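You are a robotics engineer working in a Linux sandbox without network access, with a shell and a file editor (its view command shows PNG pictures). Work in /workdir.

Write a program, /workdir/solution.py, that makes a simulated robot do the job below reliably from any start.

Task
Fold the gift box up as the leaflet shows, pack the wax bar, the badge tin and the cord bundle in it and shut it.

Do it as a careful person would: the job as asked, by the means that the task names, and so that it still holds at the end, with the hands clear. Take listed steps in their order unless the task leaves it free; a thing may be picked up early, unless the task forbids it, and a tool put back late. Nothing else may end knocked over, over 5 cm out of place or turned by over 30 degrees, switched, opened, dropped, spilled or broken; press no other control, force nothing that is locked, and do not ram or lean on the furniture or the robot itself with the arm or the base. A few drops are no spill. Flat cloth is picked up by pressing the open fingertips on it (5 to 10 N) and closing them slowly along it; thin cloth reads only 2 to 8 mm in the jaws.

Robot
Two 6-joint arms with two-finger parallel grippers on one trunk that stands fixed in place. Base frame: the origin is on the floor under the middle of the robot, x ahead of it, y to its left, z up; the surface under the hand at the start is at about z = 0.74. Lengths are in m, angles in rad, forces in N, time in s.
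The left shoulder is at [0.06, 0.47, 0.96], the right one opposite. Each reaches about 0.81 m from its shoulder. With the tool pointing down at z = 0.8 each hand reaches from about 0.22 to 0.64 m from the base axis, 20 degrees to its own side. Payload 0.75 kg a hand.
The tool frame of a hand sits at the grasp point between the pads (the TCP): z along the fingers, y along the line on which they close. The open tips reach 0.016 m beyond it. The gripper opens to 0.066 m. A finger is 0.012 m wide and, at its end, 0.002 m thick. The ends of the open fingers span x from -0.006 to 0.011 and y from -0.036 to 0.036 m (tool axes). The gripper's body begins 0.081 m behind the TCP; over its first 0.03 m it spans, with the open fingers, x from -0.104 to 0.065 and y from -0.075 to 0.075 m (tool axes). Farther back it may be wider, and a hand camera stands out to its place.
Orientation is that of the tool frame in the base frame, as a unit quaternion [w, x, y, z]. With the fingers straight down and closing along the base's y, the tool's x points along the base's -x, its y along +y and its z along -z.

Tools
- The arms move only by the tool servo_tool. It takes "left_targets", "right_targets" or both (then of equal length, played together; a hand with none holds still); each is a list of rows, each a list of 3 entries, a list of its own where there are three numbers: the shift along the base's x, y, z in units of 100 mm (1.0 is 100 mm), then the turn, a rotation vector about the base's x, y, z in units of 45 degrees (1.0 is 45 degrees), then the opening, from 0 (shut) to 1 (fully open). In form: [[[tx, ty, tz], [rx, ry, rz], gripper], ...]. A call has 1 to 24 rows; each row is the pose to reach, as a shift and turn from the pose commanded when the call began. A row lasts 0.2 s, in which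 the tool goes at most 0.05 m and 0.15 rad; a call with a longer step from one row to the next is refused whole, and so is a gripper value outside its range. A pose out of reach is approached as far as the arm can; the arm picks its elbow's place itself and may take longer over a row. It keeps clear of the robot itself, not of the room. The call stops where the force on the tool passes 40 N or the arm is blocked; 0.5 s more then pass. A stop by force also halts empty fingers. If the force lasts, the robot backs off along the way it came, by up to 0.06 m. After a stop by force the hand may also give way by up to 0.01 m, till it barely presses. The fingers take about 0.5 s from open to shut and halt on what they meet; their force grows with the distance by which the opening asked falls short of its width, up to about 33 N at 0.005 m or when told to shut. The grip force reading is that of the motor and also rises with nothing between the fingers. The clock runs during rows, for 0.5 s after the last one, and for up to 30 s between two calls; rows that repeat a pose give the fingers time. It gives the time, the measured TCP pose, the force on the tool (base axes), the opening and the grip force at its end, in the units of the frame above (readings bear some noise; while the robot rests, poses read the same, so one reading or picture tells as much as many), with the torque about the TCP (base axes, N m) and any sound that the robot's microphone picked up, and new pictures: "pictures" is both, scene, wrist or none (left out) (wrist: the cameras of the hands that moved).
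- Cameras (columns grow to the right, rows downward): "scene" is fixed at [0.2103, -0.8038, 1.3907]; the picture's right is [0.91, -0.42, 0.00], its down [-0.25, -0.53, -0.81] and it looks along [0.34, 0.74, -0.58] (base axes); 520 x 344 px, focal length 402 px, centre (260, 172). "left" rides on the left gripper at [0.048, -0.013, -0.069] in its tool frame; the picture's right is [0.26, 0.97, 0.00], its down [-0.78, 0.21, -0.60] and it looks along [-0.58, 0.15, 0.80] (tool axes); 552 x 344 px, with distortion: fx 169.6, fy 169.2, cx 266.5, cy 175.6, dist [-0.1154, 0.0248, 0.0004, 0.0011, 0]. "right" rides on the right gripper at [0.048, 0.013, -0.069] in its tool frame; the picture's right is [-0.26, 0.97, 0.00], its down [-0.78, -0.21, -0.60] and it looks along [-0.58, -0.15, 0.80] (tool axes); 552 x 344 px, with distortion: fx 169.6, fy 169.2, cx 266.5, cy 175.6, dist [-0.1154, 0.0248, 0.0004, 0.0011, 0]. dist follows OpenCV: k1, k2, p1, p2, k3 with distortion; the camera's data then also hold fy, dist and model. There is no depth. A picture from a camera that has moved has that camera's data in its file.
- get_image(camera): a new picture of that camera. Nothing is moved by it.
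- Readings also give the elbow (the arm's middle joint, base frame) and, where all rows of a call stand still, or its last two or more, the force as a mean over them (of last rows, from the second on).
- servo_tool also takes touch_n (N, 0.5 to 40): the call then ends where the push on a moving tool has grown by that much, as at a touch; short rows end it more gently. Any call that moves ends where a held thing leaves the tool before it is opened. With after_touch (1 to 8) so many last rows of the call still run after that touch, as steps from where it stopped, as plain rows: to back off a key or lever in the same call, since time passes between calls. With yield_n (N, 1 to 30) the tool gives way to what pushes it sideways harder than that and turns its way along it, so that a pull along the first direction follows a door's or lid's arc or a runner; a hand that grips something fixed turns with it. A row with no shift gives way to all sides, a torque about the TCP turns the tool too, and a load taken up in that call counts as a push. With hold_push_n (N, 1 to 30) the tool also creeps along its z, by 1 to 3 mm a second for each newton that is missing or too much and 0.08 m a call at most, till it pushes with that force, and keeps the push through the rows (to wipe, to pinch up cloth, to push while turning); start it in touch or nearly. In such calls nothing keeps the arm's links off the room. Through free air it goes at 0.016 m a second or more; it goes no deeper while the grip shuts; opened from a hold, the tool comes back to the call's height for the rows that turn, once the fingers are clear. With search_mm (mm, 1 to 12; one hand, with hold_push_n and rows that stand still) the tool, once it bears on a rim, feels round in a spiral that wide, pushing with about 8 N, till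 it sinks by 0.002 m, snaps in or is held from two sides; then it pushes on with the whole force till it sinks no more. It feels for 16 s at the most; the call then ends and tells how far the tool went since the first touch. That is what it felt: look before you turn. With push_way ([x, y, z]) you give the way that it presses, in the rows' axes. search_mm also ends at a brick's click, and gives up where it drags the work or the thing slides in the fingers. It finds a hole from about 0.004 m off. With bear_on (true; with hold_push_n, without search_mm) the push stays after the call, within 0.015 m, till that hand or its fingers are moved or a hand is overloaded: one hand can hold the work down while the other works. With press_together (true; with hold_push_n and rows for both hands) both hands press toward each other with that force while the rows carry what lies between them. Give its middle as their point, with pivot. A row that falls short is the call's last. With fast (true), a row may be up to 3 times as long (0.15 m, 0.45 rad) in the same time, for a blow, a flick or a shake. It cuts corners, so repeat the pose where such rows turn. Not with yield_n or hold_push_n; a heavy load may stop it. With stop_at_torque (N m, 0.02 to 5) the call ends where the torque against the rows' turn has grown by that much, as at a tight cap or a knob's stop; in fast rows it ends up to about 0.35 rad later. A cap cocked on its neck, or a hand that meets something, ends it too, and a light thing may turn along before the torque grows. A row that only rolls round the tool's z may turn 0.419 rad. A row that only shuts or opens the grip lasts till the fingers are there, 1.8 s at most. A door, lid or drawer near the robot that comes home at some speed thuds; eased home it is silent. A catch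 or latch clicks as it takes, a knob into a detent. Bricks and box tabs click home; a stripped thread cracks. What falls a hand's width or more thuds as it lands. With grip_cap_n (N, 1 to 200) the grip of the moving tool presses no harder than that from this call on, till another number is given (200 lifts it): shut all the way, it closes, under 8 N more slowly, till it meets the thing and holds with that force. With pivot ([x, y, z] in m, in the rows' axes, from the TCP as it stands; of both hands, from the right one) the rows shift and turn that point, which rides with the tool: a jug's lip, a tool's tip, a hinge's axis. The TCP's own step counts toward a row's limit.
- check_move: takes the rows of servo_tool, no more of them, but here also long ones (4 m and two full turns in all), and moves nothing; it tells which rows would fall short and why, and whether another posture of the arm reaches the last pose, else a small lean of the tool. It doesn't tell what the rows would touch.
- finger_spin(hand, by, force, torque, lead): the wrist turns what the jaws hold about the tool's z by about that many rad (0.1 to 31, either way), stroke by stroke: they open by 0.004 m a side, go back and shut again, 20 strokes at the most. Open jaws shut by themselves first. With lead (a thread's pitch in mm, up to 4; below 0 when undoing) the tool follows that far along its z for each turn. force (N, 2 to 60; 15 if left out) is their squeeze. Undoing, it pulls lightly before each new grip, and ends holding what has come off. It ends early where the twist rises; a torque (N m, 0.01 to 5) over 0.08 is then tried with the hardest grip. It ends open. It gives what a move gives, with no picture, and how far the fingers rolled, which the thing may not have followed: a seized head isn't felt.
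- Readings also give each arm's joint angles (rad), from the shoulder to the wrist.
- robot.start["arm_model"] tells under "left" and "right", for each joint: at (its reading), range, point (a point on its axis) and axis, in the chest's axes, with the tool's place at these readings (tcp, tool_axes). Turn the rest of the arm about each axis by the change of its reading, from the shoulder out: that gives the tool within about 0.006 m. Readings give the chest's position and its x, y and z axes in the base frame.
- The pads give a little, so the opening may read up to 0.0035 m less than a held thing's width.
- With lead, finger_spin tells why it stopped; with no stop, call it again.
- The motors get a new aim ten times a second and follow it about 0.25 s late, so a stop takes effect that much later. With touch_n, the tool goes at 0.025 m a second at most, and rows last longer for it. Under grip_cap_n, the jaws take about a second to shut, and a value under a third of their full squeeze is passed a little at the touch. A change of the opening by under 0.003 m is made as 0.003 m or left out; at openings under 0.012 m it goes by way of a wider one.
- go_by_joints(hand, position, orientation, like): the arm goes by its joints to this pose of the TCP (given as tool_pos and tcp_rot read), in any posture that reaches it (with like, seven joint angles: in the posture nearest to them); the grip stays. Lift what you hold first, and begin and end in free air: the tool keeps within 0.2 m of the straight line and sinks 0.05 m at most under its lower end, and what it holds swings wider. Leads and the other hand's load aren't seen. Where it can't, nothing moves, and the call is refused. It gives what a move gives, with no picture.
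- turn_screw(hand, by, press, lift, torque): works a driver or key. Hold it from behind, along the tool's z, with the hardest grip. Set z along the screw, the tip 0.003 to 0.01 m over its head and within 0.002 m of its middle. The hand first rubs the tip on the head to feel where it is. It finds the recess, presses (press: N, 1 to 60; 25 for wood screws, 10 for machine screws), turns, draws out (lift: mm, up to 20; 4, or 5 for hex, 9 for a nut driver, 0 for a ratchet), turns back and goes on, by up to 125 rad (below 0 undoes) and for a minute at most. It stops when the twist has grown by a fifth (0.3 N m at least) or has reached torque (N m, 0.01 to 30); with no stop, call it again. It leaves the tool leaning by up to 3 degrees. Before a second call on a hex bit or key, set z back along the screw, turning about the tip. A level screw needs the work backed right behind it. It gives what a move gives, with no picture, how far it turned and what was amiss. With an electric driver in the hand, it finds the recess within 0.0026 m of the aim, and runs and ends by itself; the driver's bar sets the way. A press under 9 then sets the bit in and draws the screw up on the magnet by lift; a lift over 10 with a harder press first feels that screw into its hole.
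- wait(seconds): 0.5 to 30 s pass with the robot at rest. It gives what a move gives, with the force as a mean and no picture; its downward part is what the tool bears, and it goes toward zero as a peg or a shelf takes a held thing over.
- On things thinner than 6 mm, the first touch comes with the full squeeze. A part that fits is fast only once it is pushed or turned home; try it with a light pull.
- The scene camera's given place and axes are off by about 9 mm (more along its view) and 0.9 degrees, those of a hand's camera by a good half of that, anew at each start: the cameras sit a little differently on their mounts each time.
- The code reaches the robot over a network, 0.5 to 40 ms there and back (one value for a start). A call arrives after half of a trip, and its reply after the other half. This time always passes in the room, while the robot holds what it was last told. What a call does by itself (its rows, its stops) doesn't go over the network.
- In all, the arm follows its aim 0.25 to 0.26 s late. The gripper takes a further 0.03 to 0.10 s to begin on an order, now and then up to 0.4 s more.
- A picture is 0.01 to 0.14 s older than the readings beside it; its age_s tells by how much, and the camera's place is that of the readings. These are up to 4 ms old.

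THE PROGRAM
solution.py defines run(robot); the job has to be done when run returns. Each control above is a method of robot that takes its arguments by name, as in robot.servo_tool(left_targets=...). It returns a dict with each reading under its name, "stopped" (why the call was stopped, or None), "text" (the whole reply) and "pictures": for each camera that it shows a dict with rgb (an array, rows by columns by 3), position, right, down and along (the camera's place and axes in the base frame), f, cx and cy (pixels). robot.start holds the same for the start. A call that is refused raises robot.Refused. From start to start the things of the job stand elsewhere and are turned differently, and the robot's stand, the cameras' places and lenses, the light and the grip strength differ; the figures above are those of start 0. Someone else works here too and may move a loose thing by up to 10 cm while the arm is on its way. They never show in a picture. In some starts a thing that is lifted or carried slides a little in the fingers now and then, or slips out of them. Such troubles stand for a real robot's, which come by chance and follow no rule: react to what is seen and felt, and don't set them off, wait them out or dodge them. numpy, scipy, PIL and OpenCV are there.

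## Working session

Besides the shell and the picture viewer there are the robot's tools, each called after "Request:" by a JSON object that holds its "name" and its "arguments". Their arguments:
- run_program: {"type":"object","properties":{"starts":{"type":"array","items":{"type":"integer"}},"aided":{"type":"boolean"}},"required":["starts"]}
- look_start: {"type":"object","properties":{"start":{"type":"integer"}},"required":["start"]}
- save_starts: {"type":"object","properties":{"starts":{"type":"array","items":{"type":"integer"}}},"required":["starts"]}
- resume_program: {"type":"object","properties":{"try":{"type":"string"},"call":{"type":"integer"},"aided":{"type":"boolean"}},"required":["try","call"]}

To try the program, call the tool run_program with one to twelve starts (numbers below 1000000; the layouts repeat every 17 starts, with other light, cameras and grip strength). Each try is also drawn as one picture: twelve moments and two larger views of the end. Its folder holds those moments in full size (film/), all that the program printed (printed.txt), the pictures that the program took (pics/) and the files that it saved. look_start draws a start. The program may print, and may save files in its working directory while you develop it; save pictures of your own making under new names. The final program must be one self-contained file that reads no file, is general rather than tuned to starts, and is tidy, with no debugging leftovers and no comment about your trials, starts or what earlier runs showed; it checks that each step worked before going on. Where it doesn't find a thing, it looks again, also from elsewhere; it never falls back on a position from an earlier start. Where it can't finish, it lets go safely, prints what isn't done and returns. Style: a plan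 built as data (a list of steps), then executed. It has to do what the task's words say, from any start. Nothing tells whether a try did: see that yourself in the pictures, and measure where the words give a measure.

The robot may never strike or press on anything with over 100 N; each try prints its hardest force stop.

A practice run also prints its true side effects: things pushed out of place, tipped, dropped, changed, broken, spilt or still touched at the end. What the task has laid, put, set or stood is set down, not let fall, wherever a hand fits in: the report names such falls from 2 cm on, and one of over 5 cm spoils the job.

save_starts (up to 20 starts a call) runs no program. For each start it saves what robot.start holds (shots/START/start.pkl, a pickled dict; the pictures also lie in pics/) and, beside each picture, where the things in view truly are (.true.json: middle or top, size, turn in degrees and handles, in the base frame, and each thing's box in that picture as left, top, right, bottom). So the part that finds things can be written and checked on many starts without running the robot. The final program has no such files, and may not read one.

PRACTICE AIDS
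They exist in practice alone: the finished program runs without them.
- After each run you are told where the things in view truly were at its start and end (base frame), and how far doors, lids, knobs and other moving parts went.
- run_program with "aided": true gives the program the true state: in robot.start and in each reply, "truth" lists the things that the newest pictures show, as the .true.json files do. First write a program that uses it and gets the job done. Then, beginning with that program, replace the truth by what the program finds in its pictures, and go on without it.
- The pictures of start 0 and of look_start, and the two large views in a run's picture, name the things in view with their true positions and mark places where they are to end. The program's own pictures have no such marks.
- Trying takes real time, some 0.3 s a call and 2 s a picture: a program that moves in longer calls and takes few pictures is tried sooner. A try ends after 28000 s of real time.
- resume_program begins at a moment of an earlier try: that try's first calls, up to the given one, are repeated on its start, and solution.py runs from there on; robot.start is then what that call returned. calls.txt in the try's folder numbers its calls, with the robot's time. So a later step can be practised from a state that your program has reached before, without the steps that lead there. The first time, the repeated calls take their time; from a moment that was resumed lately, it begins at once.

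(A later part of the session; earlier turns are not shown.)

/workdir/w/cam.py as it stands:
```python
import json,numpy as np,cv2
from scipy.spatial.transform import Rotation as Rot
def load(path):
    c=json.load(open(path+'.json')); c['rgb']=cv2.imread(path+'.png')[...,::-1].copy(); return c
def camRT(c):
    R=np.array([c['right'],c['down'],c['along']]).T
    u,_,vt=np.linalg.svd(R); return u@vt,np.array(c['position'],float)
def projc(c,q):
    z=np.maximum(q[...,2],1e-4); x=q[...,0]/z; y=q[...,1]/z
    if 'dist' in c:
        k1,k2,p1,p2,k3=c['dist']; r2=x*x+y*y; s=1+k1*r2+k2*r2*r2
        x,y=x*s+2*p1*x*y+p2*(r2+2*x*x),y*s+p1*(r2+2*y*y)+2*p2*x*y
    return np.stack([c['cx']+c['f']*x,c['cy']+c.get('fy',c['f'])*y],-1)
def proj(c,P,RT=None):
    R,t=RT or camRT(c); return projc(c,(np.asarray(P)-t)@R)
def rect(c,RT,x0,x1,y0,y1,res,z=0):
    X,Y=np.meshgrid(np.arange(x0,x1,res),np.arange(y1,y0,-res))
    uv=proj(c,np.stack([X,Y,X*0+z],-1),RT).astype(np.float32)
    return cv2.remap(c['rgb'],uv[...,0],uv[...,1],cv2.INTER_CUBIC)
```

```bash
cd /workdir && cat src/f_arm.py
```

```text
# ---------------------------------------------------------------- moving an arm

OPEN = 65.9
NO_PUSH = np.zeros(3)
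Stop = namedtuple('Stop', 'pose opening push', defaults=(None, None, None))  # None: stays as it is


class Trouble(Exception):
    """A step did not go as it should."""


def grip_pose(point, toward, lean=0.0, roll=0.0, ahead=0.0):
    """The tool with its fingertips at a point and its body leaning `toward` a level direction.

    With roll 0 or 180 the jaws close along that direction, and the point lies so far `ahead` of their middle.
    """
    toward = unit(vec(toward[0], toward[1], 0))
    tilt = rot(np.cross(Z, toward), lean)
    R = tilt @ rot(Z, roll) @ np.array([np.cross(Z, toward), toward, -Z]).T
    return pose(R, vec(*point) - ahead * tilt @ toward - R @ TIP)


def tip_of(tool):
    return apply(tool, TIP)


def raised(tool, height):
    return pose(p=height * Z) @ tool


def ease(side, poses):
    """How far (degrees) a run of tool poses stays from the joints' limits and from a stretched wrist."""
    qs = [joints_for(side, tool) for tool in poses]
    if any(q is None for q in qs) or np.abs(np.diff(qs, axis=0)).max(initial=0) > 180:
        return -90.0
    return min(min(joint_margin(q), q[4] - 8) for q in qs)


class Arm:
    """Moves one hand to true poses: allows for the joints' reading errors, sag and friction."""

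    def __init__(self, robot, side):
        self.robot, self.side = robot, side
        self.estimate = None
        self.read(robot.start)
        self.aim_joints, self.aim_opening = self.joints, self.opening
        self.push, self.trim, self.heading = NO_PUSH, np.zeros(6), np.zeros(6)
        self.friction = 0.75 * FRICTION
        self.sent, self.laden = None, False

    def read(self, reply):
        q = np.degrees(np.delete(reply[self.side + '_joint angles'], 2))
        finer = joints_for(self.side, pose(tool_at(self.side, q)[:3, :3], 1000 * vec(*reply[self.side + '_tool_pos'])), q)
        self.joints = q if finer is None or np.abs(finer - q).max() > 0.5 else finer
        self.opening = 1000 * reply[self.side + '_gripper_width']
        self.grip = reply[self.side + '_grip_force']
        self.force, self.moment = vec(*reply[self.side + '_ft_force']), vec(*reply[self.side + '_moment'])

    @property
    def offsets(self):
        return self.estimate.offsets(self.side)

    @property
    def tool(self):
        return tool_at(self.side, self.joints + self.offsets)

    @property
    def aim(self):
        return tool_at(self.side, self.aim_joints + self.offsets)

    def synchronise(self):
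        """Give the arm a command that is known exactly, where it stands."""
        self.sent = tool_at(self.side, self.aim_joints - give(self.side, self.aim_joints, NO_PUSH))
        x, y, z, w = Rotation.from_matrix(self.sent[:3, :3]).as_quat()
        self.read(self.robot.go_by_joints(hand=self.side, position=list(self.sent[:3, 3] / 1000), orientation=[w, x, y, z]))
        self.exact = True

    def play(self, rows, pictures, options):
        """One call with rows of (joints, opening, push); gives the reply and how many rows were played."""
        targets = []
        for q, opening, push in rows:
            self.heading = np.clip(self.heading + (q - self.aim_joints) / 0.15, -1, 1)
            self.aim_joints, self.aim_opening, self.push = q, opening, push
            command = tool_at(self.side, q + self.trim - give(self.side, q, push) + self.friction * self.heading)
            shift, turn = (command - self.sent)[:3, 3], rotvec(command @ inv(self.sent))
            targets.append([list(shift / 100), list(turn / 45), float(np.clip(opening / OPEN, 0, 1))])
        reply = self.robot.servo_tool(**{self.side + '_targets': targets}, pictures=pictures, **options)
        self.sent = command
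        self.read(reply)
        if not reply['stopped'] and not re.search('out of reach|fell short|falls short', reply['text']):
            return reply, len(rows)
        self.aim_joints, self.aim_opening, self.push = self.joints, self.opening, NO_PUSH
        self.heading, self.exact = np.zeros(6), False
        self.sent = tool_at(self.side, self.joints)
        row = re.search(r'stopped in row (\d+)', reply['text'])
        if row and 'held thing left' in reply['text'] and not self.laden:
            return reply, int(row.group(1))
        raise Trouble(f"the {self.side} arm halted: {reply['stopped'] or 'out of reach'}")

    def send(self, rows, pictures='none', **options):
        reply, done = self.play(rows[:24], pictures, options)
        if done == len(rows):
            return reply
        if done < min(len(rows), 24):
            q, opening, push = rows[done]
            rows = self.rows([Stop(tool_at(self.side, q + self.offsets), opening, push)], 10, 3) + rows[done + 1:]
            done = 0
        return self.send(rows[done:], pictures, **options)

    def rows(self, stops, speed, turn):
        rows, q = [], self.aim_joints + self.offsets
        last = Stop(self.aim, self.aim_opening, self.push)
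        for stop in stops:
            stop = Stop(*(old if new is None else new for old, new in zip(last, stop)))
            count = int(max(np.linalg.norm(tip_of(stop.pose) - tip_of(last.pose)) / speed,
                            np.linalg.norm(rotvec(stop.pose @ inv(last.pose))) / turn,
                            np.linalg.norm(stop.push - last.push) / 10)) + 1
            for t in np.arange(1, count + 1) / count:
                q = joints_for(self.side, blend(last.pose, stop.pose, t, TIP), q)
                if joint_margin(q) < -2:
                    raise Trouble(f'a pose is out of the {self.side} arm\'s reach')
                rows.append((q - self.offsets, (1 - t) * last.opening + t * stop.opening, (1 - t) * last.push + t * stop.push))
            last = stop
        return rows

    def follow(self, *stops, speed=25.0, turn=5.5, **options):
        """Go through the stops; speed (mm) and turn (degrees) are for each fifth of a second."""
        return self.send(self.rows(stops, speed, turn), **options)

    def travel(self, target, opening=None, height=90.0):
        """Go to a pose with the fingertips at least so high over the table on the way."""
        def up(tool):
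            return raised(tool, max(TABLE_Z + height - tip_of(tool)[2], 0))

        start, end = up(self.aim), up(target)
        if tip_of(start)[2] > tip_of(self.aim)[2] + 1:
            self.follow(Stop(start, push=NO_PUSH))
        if not self.exact:
            self.synchronise()
        q0, q1 = self.aim_joints + self.offsets, joints_for(self.side, end)
        if joint_margin(q1) < -2:
            raise Trouble(f'a pose is out of the {self.side} arm\'s reach')
        stops, count = [], int(np.abs(q1 - q0).max() / 12) + 1
        for t in np.arange(1, count + 1) / count:
            tool = tool_at(self.side, q0 + t * (q1 - q0))
            level = raised(tool, (1 - t) * tip_of(start)[2] + t * tip_of(end)[2] - tip_of(tool)[2])
            stops.append(Stop(level if joint_margin(joints_for(self.side, level, q0 + t * (q1 - q0))) > 0 else tool, opening))
        self.follow(*stops, Stop(target), speed=32, turn=6.2)
        self.learn()

    def learn(self):
        """In free air: put what the joints lag behind down to friction and to sag."""
        lag = np.clip(self.aim_joints - self.joints, -0.6, 0.6)
        self.friction = np.clip(self.friction + 0.3 * lag * self.heading, 0.2 * FRICTION, 1.5 * FRICTION)
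        self.trim = 0.7 * self.trim + 0.3 * lag

    def approach(self, above, target, within=1.2):
        """Come down to a pose in free air; what the joints miss it by is allowed for in another run-up."""
        for _ in range(4):
            self.follow(Stop(above, push=NO_PUSH), Stop(target), speed=10)
            if np.linalg.norm(tip_of(self.tool) - tip_of(target)) < within:
                return
            self.trim = np.clip(self.trim + 0.8 * (self.aim_joints - self.joints), -1.2, 1.2)

    def bear(self, force):
        """Bring the downward push of the resting fingertips to so many newtons."""
        for _ in range(4):
            missing = force - self.force[2]
            if abs(missing) < 3:
                return
            self.follow(Stop(push=self.push - 0.8 * np.clip(missing, -10, 10) * Z))
        if self.force[2] < 0.5 * force:
            raise Trouble(f'the {self.side} hand found nothing to press on')

    def press(self, target, force):
        self.follow(Stop(target), Stop(push=-force * Z), speed=4)
        self.bear(force)

    def wait(self, seconds):
        self.read(self.robot.wait(seconds=seconds))

    def pictures(self, which='wrist'):
        reply = self.follow(Stop(), pictures=which)
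        return [Picture(name, data, self.joints) for name, data in reply['pictures'].items()]
```

```bash
cd /workdir && cat src/g_job.py
```

```text
# ---------------------------------------------------------------- the job

REACH = {'side': 51.0, 'inner': 55.0, 'flap': 43.0, 'wing': 43.0}  # from a flap's crease to its free edge
STAND_X, LEAFLET_X, STAND_TOP = 185.0, 680.0, 835.0  # the free table lies between the robot's stand and the leaflet
TURNING_PLACE = flat_pose(510, -450, 90)
MIDDLE = flat_pose(340, 0, 180)  # where both hands reach the box
UPRIGHT_REACH, LEANING_REACH = 570.0, 730.0  # from a shoulder, with the fingers straight down and slanted
HANDOVER = (385.0, 35.0)
SLOTS = ((445, 320), (545, 320), (520, 220), (505, 135), (590, 310), (560, 230))
ITEM_GRIP = grip_pose((0, 0, 4), Y)


def cosd(angle):
    return np.cos(np.radians(angle))


def sind(angle):
    return np.sin(np.radians(angle))


def set_of(bend):
    """The angle that a crease keeps after it has been held bent."""
    return max(0.62 * (bend - 8), 0)


HAND_BODY = np.array(corners((-28, 28), (-75, 0, 75), (-72, -95)) + corners((65,), (-30, 30), (-60, -88))
                     + corners((-104,), (-28, 28), (-80, -130)) + corners((-35, 35), (-35, 35), (-130, -180, -230)))


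def room(side, poses):
    """How freely (about degrees) a hand takes these poses, for its joints, the stand and the leaflet."""
    body = np.vstack([apply(tool, HAND_BODY) for tool in poses])
    stand = np.maximum(body[:, 0] - STAND_X, body[:, 2] - STAND_TOP).min()
    leaflet = np.min(LEAFLET_X + 0.35 * (body[:, 2] - TABLE_Z) - body[:, 0])
    return min(ease(side, poses), stand / 2, leaflet / 2)


def clearance(poses, other):
    """About how far a hand in these poses stays from the other hand."""
    body = np.vstack([apply(tool, HAND_BODY) for tool in poses])
    return np.linalg.norm(body[:, None] - apply(other, HAND_BODY), axis=2).min() - 25


def distance(arm, place):
    return np.linalg.norm((place[:3, 3] - shoulder_of(arm.side))[:2])


def stretched(arm, point):
    """The tool with its tips at a point, slanted as much as the reach demands."""
    back = (shoulder_of(arm.side) - point)[:2]
    return grip_pose(point, back, np.degrees(np.arcsin(np.clip((np.linalg.norm(back) - 560) / 225, 0, 0.75))), -90)


def nearer(place, by_right):
    """Where to slide a far item so that the left hand can take it."""
    shoulder = shoulder_of('left')[:2]
    return HANDOVER if by_right else shoulder + (UPRIGHT_REACH - 35) * unit(place[:2, 3] - shoulder)


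def inner_wall(front, curl, radius, off=0.0):
    """A point of the inner wall's middle line, so far from its crease and so far off toward its outer face."""
    poses = panel_poses({'front': front, 'rim': curl / 2, 'inner': curl / 2})
    return apply(poses['inner'], (0, -INNER_Y - radius, CARD / 2 - off))


class Flap:
    """Tool poses, in the box frame, for raising a flap that lies on the table."""

    def __init__(self, crease, roll):
        panel = PANELS['rim' if crease == 'inner' else crease]
        self.crease, self.point, self.way, self.roll = crease, panel.point, panel.way, roll
        self.length = REACH[crease.rstrip('+-')]

    def at(self, out, height):
        return self.point + out * self.way + (height - CARD / 2) * Z

    def by_outer_tip(self, out, height, lean, opening):
        return grip_pose(self.at(out, height), -self.way, lean, self.roll, -opening / 2)

    def by_inner_tip(self, inset, height, lean, opening):
        return grip_pose(self.at(-inset, CARD + height + 2.2 * max(sind(lean), 0)), -self.way, lean, self.roll, opening / 2)

    def pinch(self, radius, angle):
        return grip_pose(self.at(radius * cosd(angle), CARD / 2 + radius * sind(angle)), -self.way, angle - 90, self.roll)

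    def pressing(self, radius, angle, lean, opening):
        """With the outer fingertip on the flap's outer face."""
        out, height = rot(Z, angle)[:2, :2] @ (radius, -CARD / 2)
        return self.by_outer_tip(out, CARD / 2 + height, lean, opening)

    def sweep(self):
        return [self.by_inner_tip(15, 0, 40, OPEN)] + [self.pinch(24, angle) for angle in range(135, 44, -15)]

    def levering(self, inset, lean):
        """With the inner tip on the blank and the flap's edge on the outer finger: the flap's angle and the opening."""
        lead = np.degrees(np.arcsin((CARD / 2 + inset * sind(lean)) / self.length))
        return lean + lead, inset * cosd(lean) + self.length * cosd(lead)


class Job:
    def __init__(self, robot):
        self.robot = robot
        self.arms = {side: Arm(robot, side) for side in ('right', 'left')}
        self.first = [Picture(name, robot.start['pictures'][name], self.arms[name].joints if name in self.arms else None)
                      for name in ('scene', 'right', 'left')]
        self.estimate = Estimate({p.name: fit_mount(p.name, [(p, self.arms[p.name].opening)])[0] for p in self.first[1:]})
        self.places = {}
        for arm in self.arms.values():
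            arm.estimate = self.estimate
            arm.synchronise()

    @property
    def box(self):
        return self.estimate.box

    @property
    def angles(self):
        return self.estimate.angles

    @property
    def right(self):
        return self.arms['right']

    @property
    def left(self):
        return self.arms['left']

    def other(self, arm):
        return self.left if arm is self.right else self.right

    # ------------------------------------------------------------ looking

    def take_in(self, pictures):
        """Update the estimate; gives how well the pictures agree with it (above 0: well enough)."""
        scores = [self.estimate.update(picture) for picture in pictures]
        return sum(score if score > 0 else 4 * score for score in scores)

    def refind(self, pictures, shift, turn):
        """Search the pictures for the box, within so much of where it was."""
        estimate = self.estimate
        x, P = estimate.x.copy(), estimate.P.copy()
        best = (0, x, P)
        for place in [estimate.box] + estimate.search(pictures, shift, turn)[:3]:
            estimate.x, estimate.P = x.copy(), P.copy()
            estimate.expect_box(place, 15, 5)
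            best = max(best, (self.take_in(pictures), estimate.x, estimate.P), key=lambda found: found[0])
        score, estimate.x, estimate.P = best
        return score > 0

    def glance(self, arm, which='wrist'):
        self.estimate.loosen()
        return self.take_in(arm.pictures(which)) > 0

    def look(self, arm, which='wrist'):
        """Bring the estimate up to date; where the box is not as expected, search for it, also from higher up."""
        if self.glance(arm, which):
            return
        for attempt in range(4):
            for crease, angle in self.angles.items():
                if abs(angle) > 5:
                    self.estimate.expect_crease(crease, angle, max(self.estimate.spread(crease), 3 + 2 * attempt))
            if self.refind(arm.pictures('both'), 140, 36):
                return
            arm.travel(grip_pose(tip_of(arm.aim) * (1, 1, 0) + (-20 * attempt, 0, TABLE_Z + 150), Y), OPEN)
        raise Trouble('the box is not to be seen')

    def find_box(self):
        self.estimate.expect_box(flat_pose(450, -150, 0), 15, 5)
        if not self.refind(self.first, 220, 180):
            raise Trouble('the box is not to be seen')
        self.near, self.far = '+-' if self.box[0, 0] < 0 else '-+'

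    def park(self, arm):
        """Take a hand out to its own side."""
        rest = grip_pose((330, 380 if arm.side == 'left' else -380, TABLE_Z + 170), Y)
        if np.linalg.norm(tip_of(arm.aim) - tip_of(rest)) > 5:
            arm.travel(rest, OPEN, 150)

    def make_way(self, arm):
        self.park(self.other(arm))

    def easiest(self, arm, options, poses):
        """The option whose poses suit the arm best."""
        def merit(option):
            run = poses(option)
            q = joints_for(arm.side, run[0])
            free = min(room(arm.side, run), clearance(run, self.other(arm).aim) / 2, 15)
            return free - (9 if q is None else np.abs(q - arm.aim_joints).max() / 60)
        return max(options, key=merit)

    # ------------------------------------------------------------ moving the box

    def place_for(self, crease, yaws):
        """A place for the box at which the right hand can work this crease freely."""
        poses = np.array(list(panel_poses(self.angles).values()))[EDGE_PANEL[::4]]
        card = np.einsum('nij,nj->ni', poses[:, :3, :3], EDGE_POINT[::4]) + poses[:, :3, 3]
        sweeps = [Flap(crease, roll).sweep() for roll in (0, 180)]

        def merit(box):
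            spread = apply(box, card)
            border = min(spread[:, 0].min() - STAND_X, LEAFLET_X - spread[:, 0].max(), spread[:, 1].min() + 830) / 2 + 10
            free = max(room('right', [box @ tool for tool in sweep]) for sweep in sweeps)
            way = np.linalg.norm((box - self.box)[:2, 3]) + 3 * abs(wrap(yaw_of(box) - yaw_of(self.box)))
            return min(free, border, 16) - way / 100 - max(spread[:, 1].max() + 80, 0) / 10
        hinge = inv(pose(p=PANELS[crease].point * (1, 1, 0)))
        places = [flat_pose(x, y, yaw) @ hinge for x in (365, 385, 405) for y in range(-560, -230, 45) for yaw in yaws]
        return max(places, key=merit)

    def drag_box(self, arm, target):
        """Slide the flat blank a stretch toward a place, with the fingertips pressed on it."""
        def on_card(height):
            return grip_pose(apply(self.box, (*spot, CARD + height)), Y)
        spot = min(((0, -30), (0, 30), (0, 190), (0, 230)),
                   key=lambda xy: abs(np.linalg.norm(apply(self.box, (*xy, 0)) - shoulder_of(arm.side)) - 450))
        arm.travel(on_card(55), OPEN, 55)
        self.look(arm)
        arm.follow(Stop(on_card(40)), Stop(on_card(6)))
        arm.press(on_card(0), 15)
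        shift = (target - self.box)[:3, 3] * (1, 1, 0)
        shift = unit(shift) * min(np.linalg.norm(shift), 140)
        arm.follow(Stop(pose(p=shift + 15 * unit(shift)) @ arm.aim), speed=12)
        self.estimate.expect_box(pose(p=shift) @ self.box, 14, 4)
        arm.follow(Stop(arm.tool, push=NO_PUSH), Stop(raised(arm.tool, 75)))
        self.look(arm, 'both')

    def carry_box(self, arm, walls, places):
        """Slide the box through some places by one of its standing walls."""
        def on_wall(box, flap, height=0):
            return raised(box @ flap.pinch(24, 90), height)
        flap = self.easiest(arm, [Flap(wall, roll) for wall in walls for roll in (0, 180)],
                            lambda f: [on_wall(box, f, 30) for box in (self.box, *places)])
        arm.travel(on_wall(self.box, flap, 55), 50, 75)
        self.look(arm)
        arm.follow(Stop(on_wall(self.box, flap)))
        arm.follow(Stop(opening=0), grip_cap_n=200)
        if 0.5 < arm.opening < 9:
            arm.follow(*(Stop(on_wall(box, flap)) for box in places), speed=16, turn=3)
            self.estimate.expect_box(places[-1], 6, 3)
        arm.follow(Stop(opening=50), Stop(), Stop(raised(arm.aim, 55)))
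        self.look(arm, 'both')

    def bring_box(self, place, within=35):
        """Move the box to a place, unless it is about there."""
        walls = [wall for wall in ('side+', 'side-') if self.angles[wall] > 60]
        for _ in range(10):
            turn = wrap(yaw_of(place) - yaw_of(self.box))
            if np.linalg.norm((place - self.box)[:2, 3]) < within and (abs(turn) < within / 4 or not walls):
                return
            self.make_way(self.right)
            if walls:
                self.carry_box(self.right, walls, [TURNING_PLACE, place] if abs(turn) > 90 else [place])
            else:
                self.drag_box(self.right, place)
        raise Trouble('the box does not move')

    # ------------------------------------------------------------ folding

    def look_at_flap(self, arm, flap):
        arm.travel(self.box @ flap.by_outer_tip(flap.length - 10, 80, 0, OPEN), OPEN, 70)
        self.look(arm)

    def pry(self, arm, flap):
        """Lift a flat flap: one fingertip holds the blank down while the other finger levers the edge up."""
        def fork(lean, opening=OPEN, height=0):
            return self.box @ flap.by_inner_tip(inset, height, lean, opening)

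        def lever(lean):
            span = flap.levering(inset, lean)[1]
            return Stop(fork(lean, span), span - 11)

        def level_by_feel():
            for lean in np.arange(-3.4, -0.9, 0.4):
                arm.follow(Stop(fork(lean)))
                if arm.moment @ self.box[:3, :3] @ np.cross(flap.way, Z) < -0.33:
                    return lean
        inset = min(OPEN - flap.length - 3, 17)
        arm.follow(Stop(fork(-3.8, height=30), OPEN), Stop(fork(-3.8, height=10)))
        self.look(arm)
        arm.approach(fork(-3.8, height=25), fork(-3.8, height=4), 1.6)
        arm.press(fork(-3.8, height=1.4), 24)
        inset = (flap.point - apply(inv(self.box), tip_of(arm.tool))) @ flap.way + OPEN / 2
        level = level_by_feel()
        reached = 0
        if level is not None:
            arm.bear(25)
            arm.follow(lever(level), Stop(), Stop(), Stop(), grip_cap_n=15)
            leans = (11, 19, 27, 35, 42) if flap.crease == 'inner' else (11, 19, 27, 35)
            for last, lean in zip((level, *leans), leans):
                if arm.grip < 5:
                    break
                arm.follow(*map(lever, np.linspace(last, lean, 4)[1:]), turn=1.3)
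                arm.bear(25)
                if arm.grip >= 5:
                    reached = flap.levering(inset, lean)[0]
                    arm.wait(8 if lean == leans[-1] else 3)
            arm.follow(Stop(opening=min(arm.opening + 3, OPEN), push=0.5 * arm.push), Stop(), grip_cap_n=200)
        arm.follow(Stop(push=NO_PUSH), Stop(raised(arm.aim, 4), OPEN), Stop(), Stop(raised(arm.aim, 60)))
        return reached

    def bend(self, arm, flap, rest, angle):
        """Pinch a flap that stands off the table and bend it over, long enough for the crease to set."""
        out, height = flap.length * cosd(rest), flap.length * sind(rest)
        if rest < 55:
            first, depth = 45, min((height - 4) / sind(50), flap.length - 28)
            tip = (out - depth * cosd(50), height - depth * sind(50))
            entry = [self.box @ flap.by_outer_tip(*place, -45, 44) for place in ((out + 12, 50), (out + 8, tip[1]), tip)]
        else:
            first, depth = max(rest, 70), flap.length - 28
            entry = [self.box @ flap.pinch(radius, first) for radius in (flap.length + 15, flap.length - depth)]
        radius = flap.length - depth
        arm.follow(Stop(entry[0], 44))
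        arm.follow(*map(Stop, entry[1:]), speed=8)
        arm.follow(Stop(self.box @ flap.pinch(radius, first), 14), Stop(opening=0), Stop(), Stop(), speed=4)
        held = 0.5 < arm.opening < 9
        if held:
            arm.follow(*(Stop(self.box @ flap.pinch(radius, a), push=-5 * Z) for a in np.linspace(first, 90, 4)), turn=2.2)
            arm.bear(8)
            held_at = apply(inv(self.box), tip_of(arm.tool)) - flap.point
            radius = np.clip(held_at[2], 18, flap.length - 6)
            self.estimate.expect_box(self.box @ pose(p=(held_at @ flap.way) * flap.way), 4, 2)
            self.estimate.expect_crease(flap.crease, 87, 3)
            self.glance(arm)
            arm.follow(*(Stop(self.box @ flap.pinch(radius, a), push=-7 * Z) for a in np.linspace(90, 139, 4)), turn=2.2)
            arm.wait(6)
            self.squash(arm, flap, radius, angle)
        arm.follow(Stop(opening=40), Stop(), Stop(raised(arm.aim, 50)))
        return angle if held else 0

    def squash(self, arm, flap, radius, angle):
        """From the pinch, press a flap on toward the blank with the outer fingertip, hold it there and let it up."""
        def stop(bend, lean, opening, share=1.0):
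            way = unit(cosd(bend) * Z - 0.8 * sind(bend) * self.box[:3, :3] @ flap.way)
            return Stop(self.box @ flap.pressing(radius, bend, lean, opening), opening, share * 480 / radius * way)
        arm.follow(Stop(push=stop(139, 49, 0).push), Stop(), stop(143, 44, 12), stop(147, 30, 16), turn=2)
        arm.follow(stop(152, 14, 24), stop(angle, 2, 30), turn=1.5)
        for _ in range(3):
            excess = tip_of(arm.tool)[2] - tip_of(arm.aim)[2]
            arm.follow(Stop(push=arm.push + np.clip(2 * excess, -5, min(5, 28 - arm.force[2])) * unit(arm.push)))
            arm.wait(3)
        arm.follow(stop(140, 0, 30, 0.5), stop(120, 0, 30, 0.1), stop(100, 0, 30, 0), stop(85, 0, 30, 0), speed=4)

    def fold(self, crease, wanted, angle, *yaws):
        """Stand up a flap that lies on the table."""
        arm, bent = self.right, 1
        ears = [name for name, panel in PANELS.items() if panel.parent == crease]
        place = self.place_for(crease, yaws or [yaw_of(self.box)])
        for _ in range(8):
            self.bring_box(place)
            flap = self.easiest(arm, [Flap(crease, roll) for roll in (0, 180)], lambda f: [self.box @ t for t in f.sweep()])
            self.look_at_flap(arm, flap)
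            rest = self.angles[crease]
            if rest > 70 and ears:
                rest = 83.5 - 0.33 * self.angles[min(ears, key=self.estimate.spread)]
                self.estimate.expect_crease(crease, rest, 1.5)
            if rest >= wanted:
                return
            angle += 4 * (rest > 70)
            bent = self.bend(arm, flap, rest, angle) if rest > (18 if bent else 30) else self.pry(arm, flap)
            self.estimate.expect_box(self.box, 6, 2)
            self.estimate.expect_crease(crease, max(set_of(bent), rest), 7)
            if bent > 90:
                self.estimate.expect_box(pose(p=-10 * self.box[:3, :3] @ flap.way) @ self.box, 8, 2)
                self.estimate.expect_crease(crease, set_of(bent - 6), 3.5)
                for ear in ears:
                    self.estimate.expect_crease(ear, -20, 9)
        raise Trouble(f'the {crease} does not stay up')
```

```bash
cd /workdir && cat src/h_job.py; cat exp/f2.py exp/f4.py exp/devkit.py
```

```text
    def hold_down(self, arm, y, force):
        """Set a hand's open fingertips on the blank's middle line, its camera toward the tray, and bear on them."""
        def on_card(height):
            return self.box @ grip_pose((0, y, CARD + height), np.sign(-y) * -X)
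        arm.travel(on_card(70), OPEN, 90)
        self.look(arm)
        arm.follow(Stop(on_card(25)), Stop(on_card(6)))
        arm.press(on_card(0), force)

    def lift_off(self, arm, height=80):
        arm.follow(Stop(push=NO_PUSH), Stop(raised(arm.aim, height)))

    def turn_ear(self, arm, ear):
        """Pinch an ear from above and swing it inward, long enough for its crease to set."""
        sx, sy = np.sign(PANELS[ear].point[:2])

        def pinch(roll, angle, height=0, out=0):
            hinge = vec(sx * HALF_W, sy * EAR_Y, 0)
            grip = grip_pose(hinge + (sx * out, sy * 36, 30 + height), X, 0, roll)
            return self.box @ turn_about(hinge, Z, sx * sy * angle) @ grip
        rest = self.angles[ear]
        angles = np.linspace(rest, 143, 9)
        roll = self.easiest(arm, (0, 180), lambda r: [pinch(r, a) for a in angles])
        arm.travel(pinch(roll, rest, 50), 40, 80)
        self.look(arm)
        before = self.box
        arm.follow(Stop(pinch(roll, rest, 30, 5)), Stop(pinch(roll, rest, 0, 3)), speed=12)
        arm.follow(Stop(pinch(roll, rest), 0), Stop(), Stop(), grip_cap_n=200)
        held = 0.5 < arm.opening < 9
        if held:
            arm.follow(*(Stop(pinch(roll, a)) for a in angles[1:]), turn=3.2)
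            arm.wait(8)
            held = 0.5 < arm.opening < 9
            arm.follow(*(Stop(pinch(roll, a)) for a in np.linspace(143, 84, 4)[1:]))
        arm.follow(Stop(opening=26), Stop(), Stop(raised(arm.aim, 55)))
        self.estimate.expect_box(before, 4, 3)
        if held:
            self.estimate.expect_crease(ear, set_of(143), 5)
        self.look(arm, 'both')
        if held:
            slip = sx * sy * wrap(yaw_of(self.box) - yaw_of(before))
            self.estimate.expect_crease(ear, min(self.angles[ear], set_of(143 - slip)), 3)

    def tuck_ears(self, end):
        """Swing both ears of the back or the front inward while the other hand holds the blank."""
        arm, holder, spot = (self.right, self.left, -160) if end == 'back' else (self.left, self.right, 210)
        ears = [ear for ear in (end + ' ear+', end + ' ear-') if self.angles[ear] < 68]
        self.bring_box(MIDDLE, 20)
        self.park(arm)
        self.hold_down(holder, spot, 16)
        for ear in ears * 2:
            if self.angles[ear] < 68:
                self.turn_ear(arm, ear)
        self.lift_off(holder)
        if min(self.angles[ear] for ear in ears) < 68:
            raise Trouble(f'the {end} ears do not stay in')

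    # ------------------------------------------------------------ the front wall

    @property
    def front(self):
        """The front wall's angle, and how far the rim and the inner wall are curled over together."""
        return self.angles['front'], self.angles['rim'] + self.angles['inner']

    def expect_front(self, front, curl, spread):
        self.estimate.expect_crease('front', front, spread if front else 1)
        self.estimate.expect_crease('rim', curl / 2, 2)
        self.estimate.expect_crease('inner', curl / 2, spread)

    def raise_front(self, arm, flap):
        """Pinch the inner wall and stand the front wall up with it."""
        def pinch(front, curl):
            return self.box @ grip_pose(inner_wall(front, curl, 48 - depth), Y, front + curl - 90, flap.roll)
        front, curl = self.front
        first = max(front + curl, 45)
        edge, along = inner_wall(front, curl, 48), vec(0, -cosd(first + 5), sind(first + 5))
        depth = min((edge[2] - 4) / along[2], 24)
        tip = edge - depth * along
        entry = [self.box @ grip_pose(point, Y, first - 90, flap.roll, -22) for point in
                 (edge + (0, -12, 35), (0, edge[1] - 8, tip[2]), tip)]
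        arm.follow(Stop(entry[0], 44))
        arm.follow(*map(Stop, entry[1:]), speed=8)
        arm.follow(Stop(pinch(front, first - front), 14), Stop(opening=0), Stop(), Stop(), speed=4)
        held = 0.5 < arm.opening < 9
        if held:
            for a, b in ((front, max(front, 25)), (max(front, 25), 60), (60, 90)):
                arm.follow(*(Stop(pinch(angle, 45 - angle / 5), push=-5 * Z) for angle in np.linspace(a, b, 4)[1:]), turn=2.0)
            arm.wait(10)
            arm.follow(Stop(pinch(72, 22), push=NO_PUSH), Stop(pinch(55, 18)))
            self.expect_front(set_of(90), 16, 7)
        arm.follow(Stop(opening=40), Stop(), Stop(raised(arm.aim, 50)))

    def roll_over(self, arm, flap):
        """Roll the inner wall over the ears with one fingertip, and squeeze it home against the other."""
        def stop(front, curl, off=0, load=1):
            tip = inner_wall(front, curl, 38, CARD / 2 + off)
            lean = np.interp(curl, (70, 172), (32, 0))
            span = (tip[1] + HALF_D + CARD / 2) / cosd(lean)
            opening = min(span + np.interp(curl, (60, 100, 140), (40, 0, -3)), OPEN) if curl > 60 else OPEN
            normal = unit(inner_wall(front, curl, 38, 0) - tip)
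            push = np.interp(front + curl, (75, 125, 180, 230, 270), (0, 6, 7, 3, 0)) * normal
            push -= np.interp(curl, (90, 140), (0, 8)) * Z
            return Stop(self.box @ grip_pose(tip, Y, -lean, flap.roll, opening / 2 + 1), opening, load * push)
        front, curl = self.front
        start = stop(front, curl, 14)
        arm.travel(raised(start.pose, 30), OPEN, 110)
        arm.follow(start, speed=10)
        path = [(front, curl)] + [(90, angle) for angle in range(30, 181, 15) if angle > curl + 5]
        for a, b in zip(path, path[1:]):
            arm.follow(*(stop(*state) for state in np.linspace(a, b, 4)), speed=2.0)
            chain(self, arm)
        latch(self, arm)
        arm.follow(Stop(opening=14), Stop(), Stop())
        arm.follow(*(stop(90, angle, 2, 0) for angle in range(165, 89, -15)), speed=5)
        arm.follow(Stop(raised(arm.aim, 50), OPEN))
        self.expect_front(90, 180, 2)
        snap(self, arm)

    def start_front(self):
        """Lift the inner wall's edge off the table."""
        arm = self.left
        self.make_way(arm)
        flap = self.easiest(arm, [Flap('inner', roll) for roll in (0, 180)], lambda f: [self.box @ f.pinch(24, a) for a in (130, 90, 45)])
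        for _ in range(5):
            self.look_at_flap(arm, flap)
            if sum(self.front) > 11:
                return
            reached = self.pry(arm, flap)
            self.estimate.expect_box(self.box, 6, 2)
            self.expect_front(0, 2 * set_of(reached / 2), 7)
        raise Trouble('the inner wall does not come up')

    # ------------------------------------------------------------ the things to pack

    def spot(self, item, pictures):
        """Note where the pictures show an item best; gives by how much its outline missed."""
        found = [item.locate(picture, self.estimate.camera(picture)) for picture in pictures]
        found = [(miss + 3 * (picture.name == 'scene'), place) for picture, (place, miss) in zip(pictures, found)]
        miss, place = min(found, key=lambda fit: fit[0])
        if miss < 30:
            self.places[item.name] = place
        return miss

    def search_for(self, item):
        """Look for an item from high above the table, with one hand after the other."""
        for side, x, y in (('left', 420, 250), ('left', 420, 80), ('right', 420, -110), ('right', 420, -330)):
            arm = self.arms[side]
            self.make_way(arm)
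            arm.travel(grip_pose((x, y, TABLE_Z + 190), Y), OPEN, 150)
            if self.spot(item, arm.pictures('both')) < 12:
                return
        raise Trouble(f'the {item.name} is not to be seen')

    def sight(self, arm, item):
        """Hover over an item till the hand's camera shows it whole; False if it lies out of this hand's reach."""
        for attempt in range(5):
            before = self.places[item.name]
            if distance(arm, before) > LEANING_REACH:
                return False
            arm.travel(stretched(arm, before[:3, 3] + (85 + 15 * attempt) * Z), OPEN, 85)
            miss = self.spot(item, arm.pictures('both' if attempt else 'wrist'))
            if miss < 3 + attempt and np.linalg.norm((self.places[item.name] - before)[:3, 3]) < 40:
                return True
            if miss >= 30 and attempt:
                self.search_for(item)
                self.make_way(arm)
        raise Trouble(f'the {item.name} is not to be made out')

    def drag_item(self, arm, item, goal):
        """Slide an item with the shut fingertips pressed on its top."""
        start = self.places[item.name][:3, 3]
        path = [start + t * (vec(*goal, TABLE_Z) - start) for t in np.linspace(0, 1, 6)]
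        arm.follow(Stop(stretched(arm, start + 50 * Z), 0), Stop(stretched(arm, start + 26 * Z)))
        arm.press(stretched(arm, start + 19 * Z), 9)
        arm.follow(*(Stop(stretched(arm, point + 19 * Z)) for point in path), speed=10, turn=2.5)
        arm.follow(Stop(arm.tool, push=NO_PUSH), Stop(raised(arm.tool, 60)))
        self.places[item.name] = flat_pose(*tip_of(arm.tool)[:2], yaw_of(self.places[item.name]))

    def draw_near(self, item):
        """Get an item under the left hand, within its reach from straight above."""
        for _ in range(7):
            place = self.places[item.name]
            far = distance(self.left, place) > max(distance(self.right, place), LEANING_REACH - 30)
            arm = self.right if far else self.left
            self.make_way(arm)
            if not self.sight(arm, item):
                continue
            if arm is self.left and distance(arm, self.places[item.name]) < UPRIGHT_REACH:
                return
            self.drag_item(arm, item, nearer(self.places[item.name], far))
        raise Trouble(f'the {item.name} stays out of reach')

    def pick(self, item):
        """Take an item up with the left hand."""
        arm = self.left
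        for _ in range(4):
            self.draw_near(item)
            grips = [self.places[item.name] @ pose(rot(Z, turn)) @ ITEM_GRIP for turn in range(0, 360, item.symmetry)]
            grip = self.easiest(arm, grips, lambda tool: [raised(tool, 60), tool])
            arm.travel(raised(grip, 60), OPEN, 60)
            if self.spot(item, arm.pictures()) > 7:
                continue
            grips = [self.places[item.name] @ pose(rot(Z, turn)) @ ITEM_GRIP for turn in range(0, 360, item.symmetry)]
            seen = min(grips, key=lambda tool: np.linalg.norm(rotvec(tool @ inv(grip))))
            if np.linalg.norm((seen - grip)[:3, 3]) > 25 or np.linalg.norm(rotvec(seen @ inv(grip))) > 30:
                continue
            arm.follow(Stop(raised(seen, 30)), Stop(seen), speed=9)
            if tip_of(arm.tool)[2] < tip_of(seen)[2] + 6:
                arm.follow(Stop(opening=0), Stop(), grip_cap_n=20)
                if self.holds(item):
                    return
            arm.follow(Stop(opening=OPEN), Stop(), Stop(raised(arm.aim, 70)))
        raise Trouble(f'the {item.name} could not be taken up')

    def holds(self, item):
        return abs(self.left.opening + 1.5 - item.width) < 6 and self.left.grip > 6

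    def set_down(self, item, place):
        """Carry the held item to a place, lower it and let go; False if it left the fingers on the way."""
        arm = self.left
        grips = [place @ pose(rot(Z, turn)) @ ITEM_GRIP for turn in (0, 180)]
        grip = self.easiest(arm, grips, lambda tool: [raised(tool, 60), tool])
        arm.travel(raised(grip, 30), None, 34)
        kept = self.holds(item)
        if kept:
            arm.follow(Stop(raised(grip, 6)), Stop(grip, push=-2 * Z), speed=6)
            self.places[item.name] = place
        arm.follow(Stop(opening=item.width + 12), Stop(), Stop(raised(arm.aim, 70), push=NO_PUSH))
        return kept

    def find_items(self):
        for item in ITEMS:
            if self.spot(item, self.first) >= 12:
                self.search_for(item)

    def clear_away(self):
        """Move the items to the left, out of the way of the folding and within the left hand's reach."""
        for item in sorted(ITEMS, key=lambda item: distance(self.left, self.places[item.name])):
            others = [self.places[other.name] for other in ITEMS if other is not item]
            taken = [place[:2, 3] for place in others]
            taken += [nearer(place, False) for place in others if UPRIGHT_REACH < distance(self.left, place) < LEANING_REACH]
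            slot = max(SLOTS, key=lambda xy: min(np.linalg.norm(np.subtract(taken, xy), axis=1).min(), 100))
            for _ in range(4):
                self.pick(item)
                if self.set_down(item, flat_pose(*slot, 90)):
                    break
            else:
                raise Trouble(f'the {item.name} keeps slipping')
def s_raise(j):
    flap=Flap('inner',0); flap=j.easiest(j.left,[Flap('inner',r) for r in (0,180)],lambda f:[j.box@f.pinch(24,a) for a in (130,90,45)]); j.roll=flap.roll
    j.hold_down(j.right,215,20); j.look_at_flap(j.left,flap); j.raise_front(j.left,flap); j.look(j.left,'both')
def s_roll(j): j.roll_over(j.left,Flap('inner',j.roll)); j.lift_off(j.right); j.look(j.right,'both')
STEPS=[('find',lambda j:(j.find_box(),j.find_items())),('park',lambda j:j.park(j.left)),
 ('side1',lambda j:j.fold('side'+j.near,88.5,157)),
 ('side2',lambda j:j.fold('side'+j.far,88.5,157,150,165)),
 ('clear',lambda j:j.clear_away()),
 ('middle',lambda j:j.bring_box(MIDDLE,20)),
 ('backears',lambda j:j.tuck_ears('back')),
 ('startfront',lambda j:j.start_front()),
 ('frontears',lambda j:j.tuck_ears('front')),
 ('raise',s_raise),('roll',s_roll),
]
def run(robot): dev_run(robot,STEPS,3000)
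def latch(j,arm):
    arm.follow(Stop(opening=0), Stop(), Stop(), Stop(), grip_cap_n=200); arm.wait(1)
    arm.follow(Stop(push=-25*Z),Stop(),Stop()); arm.wait(2)
    for cap in (18,14,11,8,6):
        arm.follow(Stop(),Stop(),Stop(),grip_cap_n=cap); arm.wait(1)
    snap(j,arm)
    arm.follow(Stop(push=NO_PUSH),Stop(),grip_cap_n=200)
def s_roll(j): j.roll_over(j.left,Flap('inner',j.roll))
STEPS=[('roll',s_roll)]
def run(robot): D.fine=.4; dev_run(robot,STEPS,3000)
import pickle,signal,sys,copy,traceback,time
np.set_printoptions(precision=1,suppress=True,linewidth=220)
def _too_long(*a): raise TimeoutError('watchdog')
SH={'back wall':'back','right back ear':'back ear+','left back ear':'back ear-','lid':'lid','right side':'side+','left side':'side-','right lid wing':'wing+','left lid wing':'wing-','front wall':'front','right front ear':'front ear+','left front ear':'front ear-','wall top':'rim','inner wall':'inner','lid flap':'flap'}
AB=lambda n: n.replace('front ear','fe').replace('back ear','be').replace('side','s').replace('wing','w')
class Spy:
    def __init__(s,r,n=0): s.r=r; s.start=r.start; s.n=n; s.ang={}; s.T={}; s.Bt=None; s.t=0; s.last={}; s.note(r.start); s.Refused=getattr(r,'Refused',Exception)
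    def note(s,r):
        s.last=r; s.t=r.get('t',s.t); T={t['name']:t for t in r.get('truth',[])}; s.T.update(T)
        s.ang.update({SH[n[9:]]:t['now'] for n,t in T.items() if n[9:] in SH})
        if 'gift box' in T: b=T['gift box']; s.Bt=flat_pose(b['centre'][0]*1e3,b['centre'][1]*1e3,b['yaw']); s.tilt=b['tilt']; s.bz=b['centre'][2]*1e3-741.5
    def __getattr__(s,k):
        f=getattr(s.r,k)
        def g(**a):
            s.n+=1
            if s.n>3000: raise TimeoutError('too many calls')
            r=f(**a); s.note(r); return r
        return g
D=type('D',(),{})(); D.log=[]; D.verbose=1; D.fine=.9; D.shown={}; D.depth=0
def _truth():
    sp=D.spy
    if sp.Bt is None: return ''
    ch={n:a for n,a in sp.ang.items() if abs(a-D.shown.get(n,0))>D.fine}; D.shown.update(ch)
    return f"| {sp.Bt[0,3]:.0f},{sp.Bt[1,3]:.0f},{yaw_of(sp.Bt):.0f}"+(f" tilt{sp.tilt} z{sp.bz:.0f}" if sp.tilt or abs(sp.bz)>1.2 else '')+' '+' '.join(f"{AB(n)}={a:.{1 if D.fine<.5 else 0}f}" for n,a in ch.items())
def _caller():
    f=sys._getframe(2); names=[]
    while f and not isinstance(f.f_locals.get('self',f.f_locals.get('j')),Job):
        names.append(f.f_code.co_name); f=f.f_back
    return (f"{f.f_code.co_name}." if f else '')+(names[-1] if names else '')
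def _show(arm,tag):
    B=inv(arm.estimate.box); T=B@arm.tool; w=arm.opening; r=D.spy.last
    extra=[l[:90] for l in r.get('text','').split('\n') if l and not l.startswith(('t:','left_','right_','chest','truth','right joints','left joints','stops so far'))]
    e=apply(B,tip_of(arm.tool))-apply(B,tip_of(arm.aim)); F=B[:3,:3]@arm.force
    print(f"#{D.spy.n} {D.spy.t:.0f}s {tag} {arm.side[0]} [{' '.join('%.0f'%v for v in tip_of(T))}] L{np.degrees(np.arccos(min(1,-T[2,2]))):.0f} e[{' '.join('%.1f'%v for v in e)}] F[{' '.join('%.0f'%v for v in F)}]{(' M[%.1f %.1f]'%tuple((B[:3,:3]@arm.moment)[:2])) if D.fine<.3 else ''} w{w:.1f}/{arm.grip:.0f}",_truth(),*extra)
_send,_wait,_update=Arm.send,Arm.wait,Estimate.update
def send(self,*a,**k):
    tag=_caller(); D.depth+=1
    try: r=_send(self,*a,**k)
    except Trouble: D.depth==1 and _show(self,tag+' HALT'); raise
    finally: D.depth-=1
    if k.get('pictures','none')=='none' and not D.depth: _show(self,tag)
    return r
def wait(self,seconds): _wait(self,seconds); _show(self,'wait')
def update(self,p):
    x0,P0=self.x.copy(),self.P.copy(); f=self.fit(p); keep=self.fit; self.fit=lambda p: f
    try: ok=_update(self,p)
    finally: del self.fit
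    _keep(p,x0,P0,self)
    ang=' '.join(f"{AB(n)}={a:.0f}({D.spy.ang.get(n,0):.0f})" for n,a in self.angles.items() if abs(a-x0[34+CREASES.index(n)])>1 or abs(a-D.spy.ang.get(n,a))>3)
    err='' if D.spy.Bt is None else wrap(self.x[:3]-(*D.spy.Bt[:2,3],yaw_of(D.spy.Bt)))
    print(f"#{D.spy.n} look {p.name[0]} {f[2]:.0f}/{f[3]:.0f}/{f[4]:.0f}{'' if ok>0 else ' REJECTED' if ok else ' blind'} moved{wrap(self.x[:3]-x0[:3])} err{err} {ang}")
    return ok
def _keep(p,x0,P0,est):
    name=f'my_{D.spy.n:03d}_{p.name}.png'
    if not D.dry: cv2.imwrite(name,p.rgb[...,::-1])
    D.log.append(dict(n=D.spy.n,file=name,name=p.name,joints=p.joints,data={k:v for k,v in p._data.items() if k!='rgb'},x0=x0,P0=P0,x=est.x.copy(),P=est.P.copy(),mounts=est.mounts,ang=dict(D.spy.ang),Bt=D.spy.Bt,T=copy.deepcopy(D.spy.T)))
_pic=Picture.__init__
def pic_init(self,name,data,joints=None): _pic(self,name,data,joints); self._data=data
Arm.send,Arm.wait,Estimate.update,Picture.__init__=send,wait,update,pic_init
_spot=Job.spot
def spot(self,item,pictures):
    m=_spot(self,item,pictures); t=D.spy.T.get(item.name); P=self.places.get(item.name)
    if pictures is not getattr(self,'first',None):
        for p in pictures: _keep(p,self.estimate.x.copy(),self.estimate.P.copy(),self.estimate)
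    print(f"#{D.spy.n} spot {item.name[:3]} miss {m:.1f}",'' if P is None else f"at {P[0,3]:.0f},{P[1,3]:.0f},{wrap(yaw_of(P),180):.0f}",'' if not t else f"true {t['centre'][0]*1e3:.0f},{t['centre'][1]*1e3:.0f},{wrap(t['yaw'],180):.0f} z{t['centre'][2]*1e3:.0f} tilt{t['tilt']}")
    return m
Job.spot=spot
def snap(job,arm,which='both'):
    for p in arm.pictures(which): _keep(p,job.estimate.x.copy(),job.estimate.P.copy(),job.estimate)
    print(f'#{D.spy.n} snap',_truth())
def freeze(job):
    def flat(o):
        if isinstance(o,Arm): return ('ARM',o.side)
        if isinstance(o,dict): return {k:flat(v) for k,v in o.items()}
        if hasattr(o,'__dict__') and type(o).__name__ in globals(): return ('OBJ',type(o).__name__,flat(o.__dict__))
        if isinstance(o,list): return [flat(v) for v in o]
        return o
    return pickle.dumps(dict(job=flat({k:v for k,v in job.__dict__.items() if k not in('robot','arms','estimate','first')}),est=job.estimate.__dict__,
        arms={s:{k:v for k,v in a.__dict__.items() if k not in('robot','estimate')} for s,a in job.arms.items()},n=D.spy.n,ang=D.spy.ang))
def thaw(state,robot):
    d=pickle.loads(state); job=Job.__new__(Job); job.robot=D.spy=Spy(robot,d['n']); D.spy.ang={**d['ang'],**D.spy.ang}; D.shown=dict(D.spy.ang)
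    job.estimate=Estimate.__new__(Estimate); job.estimate.__dict__=d['est']; job.arms={}
    for s,v in d['arms'].items():
        a=job.arms[s]=Arm.__new__(Arm); a.__dict__=v; a.robot=job.robot; a.estimate=job.estimate
    def un(o):
        if isinstance(o,tuple) and o and isinstance(o[0],str) and o[0]=='ARM': return job.arms[o[1]]
        if isinstance(o,tuple) and o and isinstance(o[0],str) and o[0]=='OBJ': x=globals()[o[1]].__new__(globals()[o[1]]); x.__dict__=un(o[2]); return x
        if isinstance(o,dict): return {k:un(v) for k,v in o.items()}
        if isinstance(o,list): return [un(v) for v in o]
        return o
    job.__dict__.update(un(d['job'])); return job
def dev_run(robot,steps,real=3600):
    """steps: list of (name, function of the job)"""
    signal.signal(signal.SIGALRM,_too_long); signal.alarm(real); signal.signal(signal.SIGVTALRM,_too_long); signal.setitimer(signal.ITIMER_VIRTUAL,900)
    import io,builtins; D.out=io.StringIO(); keep=sys.stdout
    if type(robot).__name__!='Fake': sys.stdout=D.out
    D.dry=type(robot).__name__=='Fake'; states={}; t0=time.time()
    if STATE: job=thaw(STATE,robot); steps=steps[[n for n,_ in steps].index(FROM):]
    else: D.spy=Spy(robot); job=Job(D.spy)
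    if D.dry: robot.attach(job)
    try:
        for name,f in steps:
            states[name]=(D.spy.n,freeze(job)); print(f'== {name} at call {D.spy.n}'); f(job)
        states['END']=(D.spy.n,freeze(job))
    except Exception as e: print('FAILED',repr(e)[:150],[(f.name,f.lineno) for f in traceback.extract_tb(e.__traceback__)][1:])
    finally:
        signal.alarm(0)
        if not D.dry: pickle.dump(D.log,open('log.pkl','wb')); pickle.dump(states,open('states.pkl','wb'))
        print('END call',D.spy.n,f'real {time.time()-t0:.0f}s',' '.join(f"{AB(n)}={a:.0f}" for n,a in D.spy.ang.items()))
        sys.stdout=keep
        if not D.dry: open('log.txt','w').write(D.out.getvalue()); print(''.join(D.out.getvalue().splitlines(True)[-2:]))
def chain(j,arm):
    if D.dry: return
    T=inv(j.box)@arm.tool; tips=[apply(T,TIP+s*arm.opening/2*Y) for s in (1,-1)]; tips.sort(key=lambda p:p[1]); P=panel_poses(D.spy.ang)
    a=apply(inv(P['inner']),tips[1]); b=apply(inv(P['front']),tips[0])
    print(f"   inner r {-a[1]-INNER_Y:.0f} off {-a[2]:.1f}  outer r {-b[1]-HALF_D:.0f} off {-b[2]:.1f}  front {D.spy.ang['front']:.0f} curl {D.spy.ang['rim']+D.spy.ang['inner']:.0f}")
```

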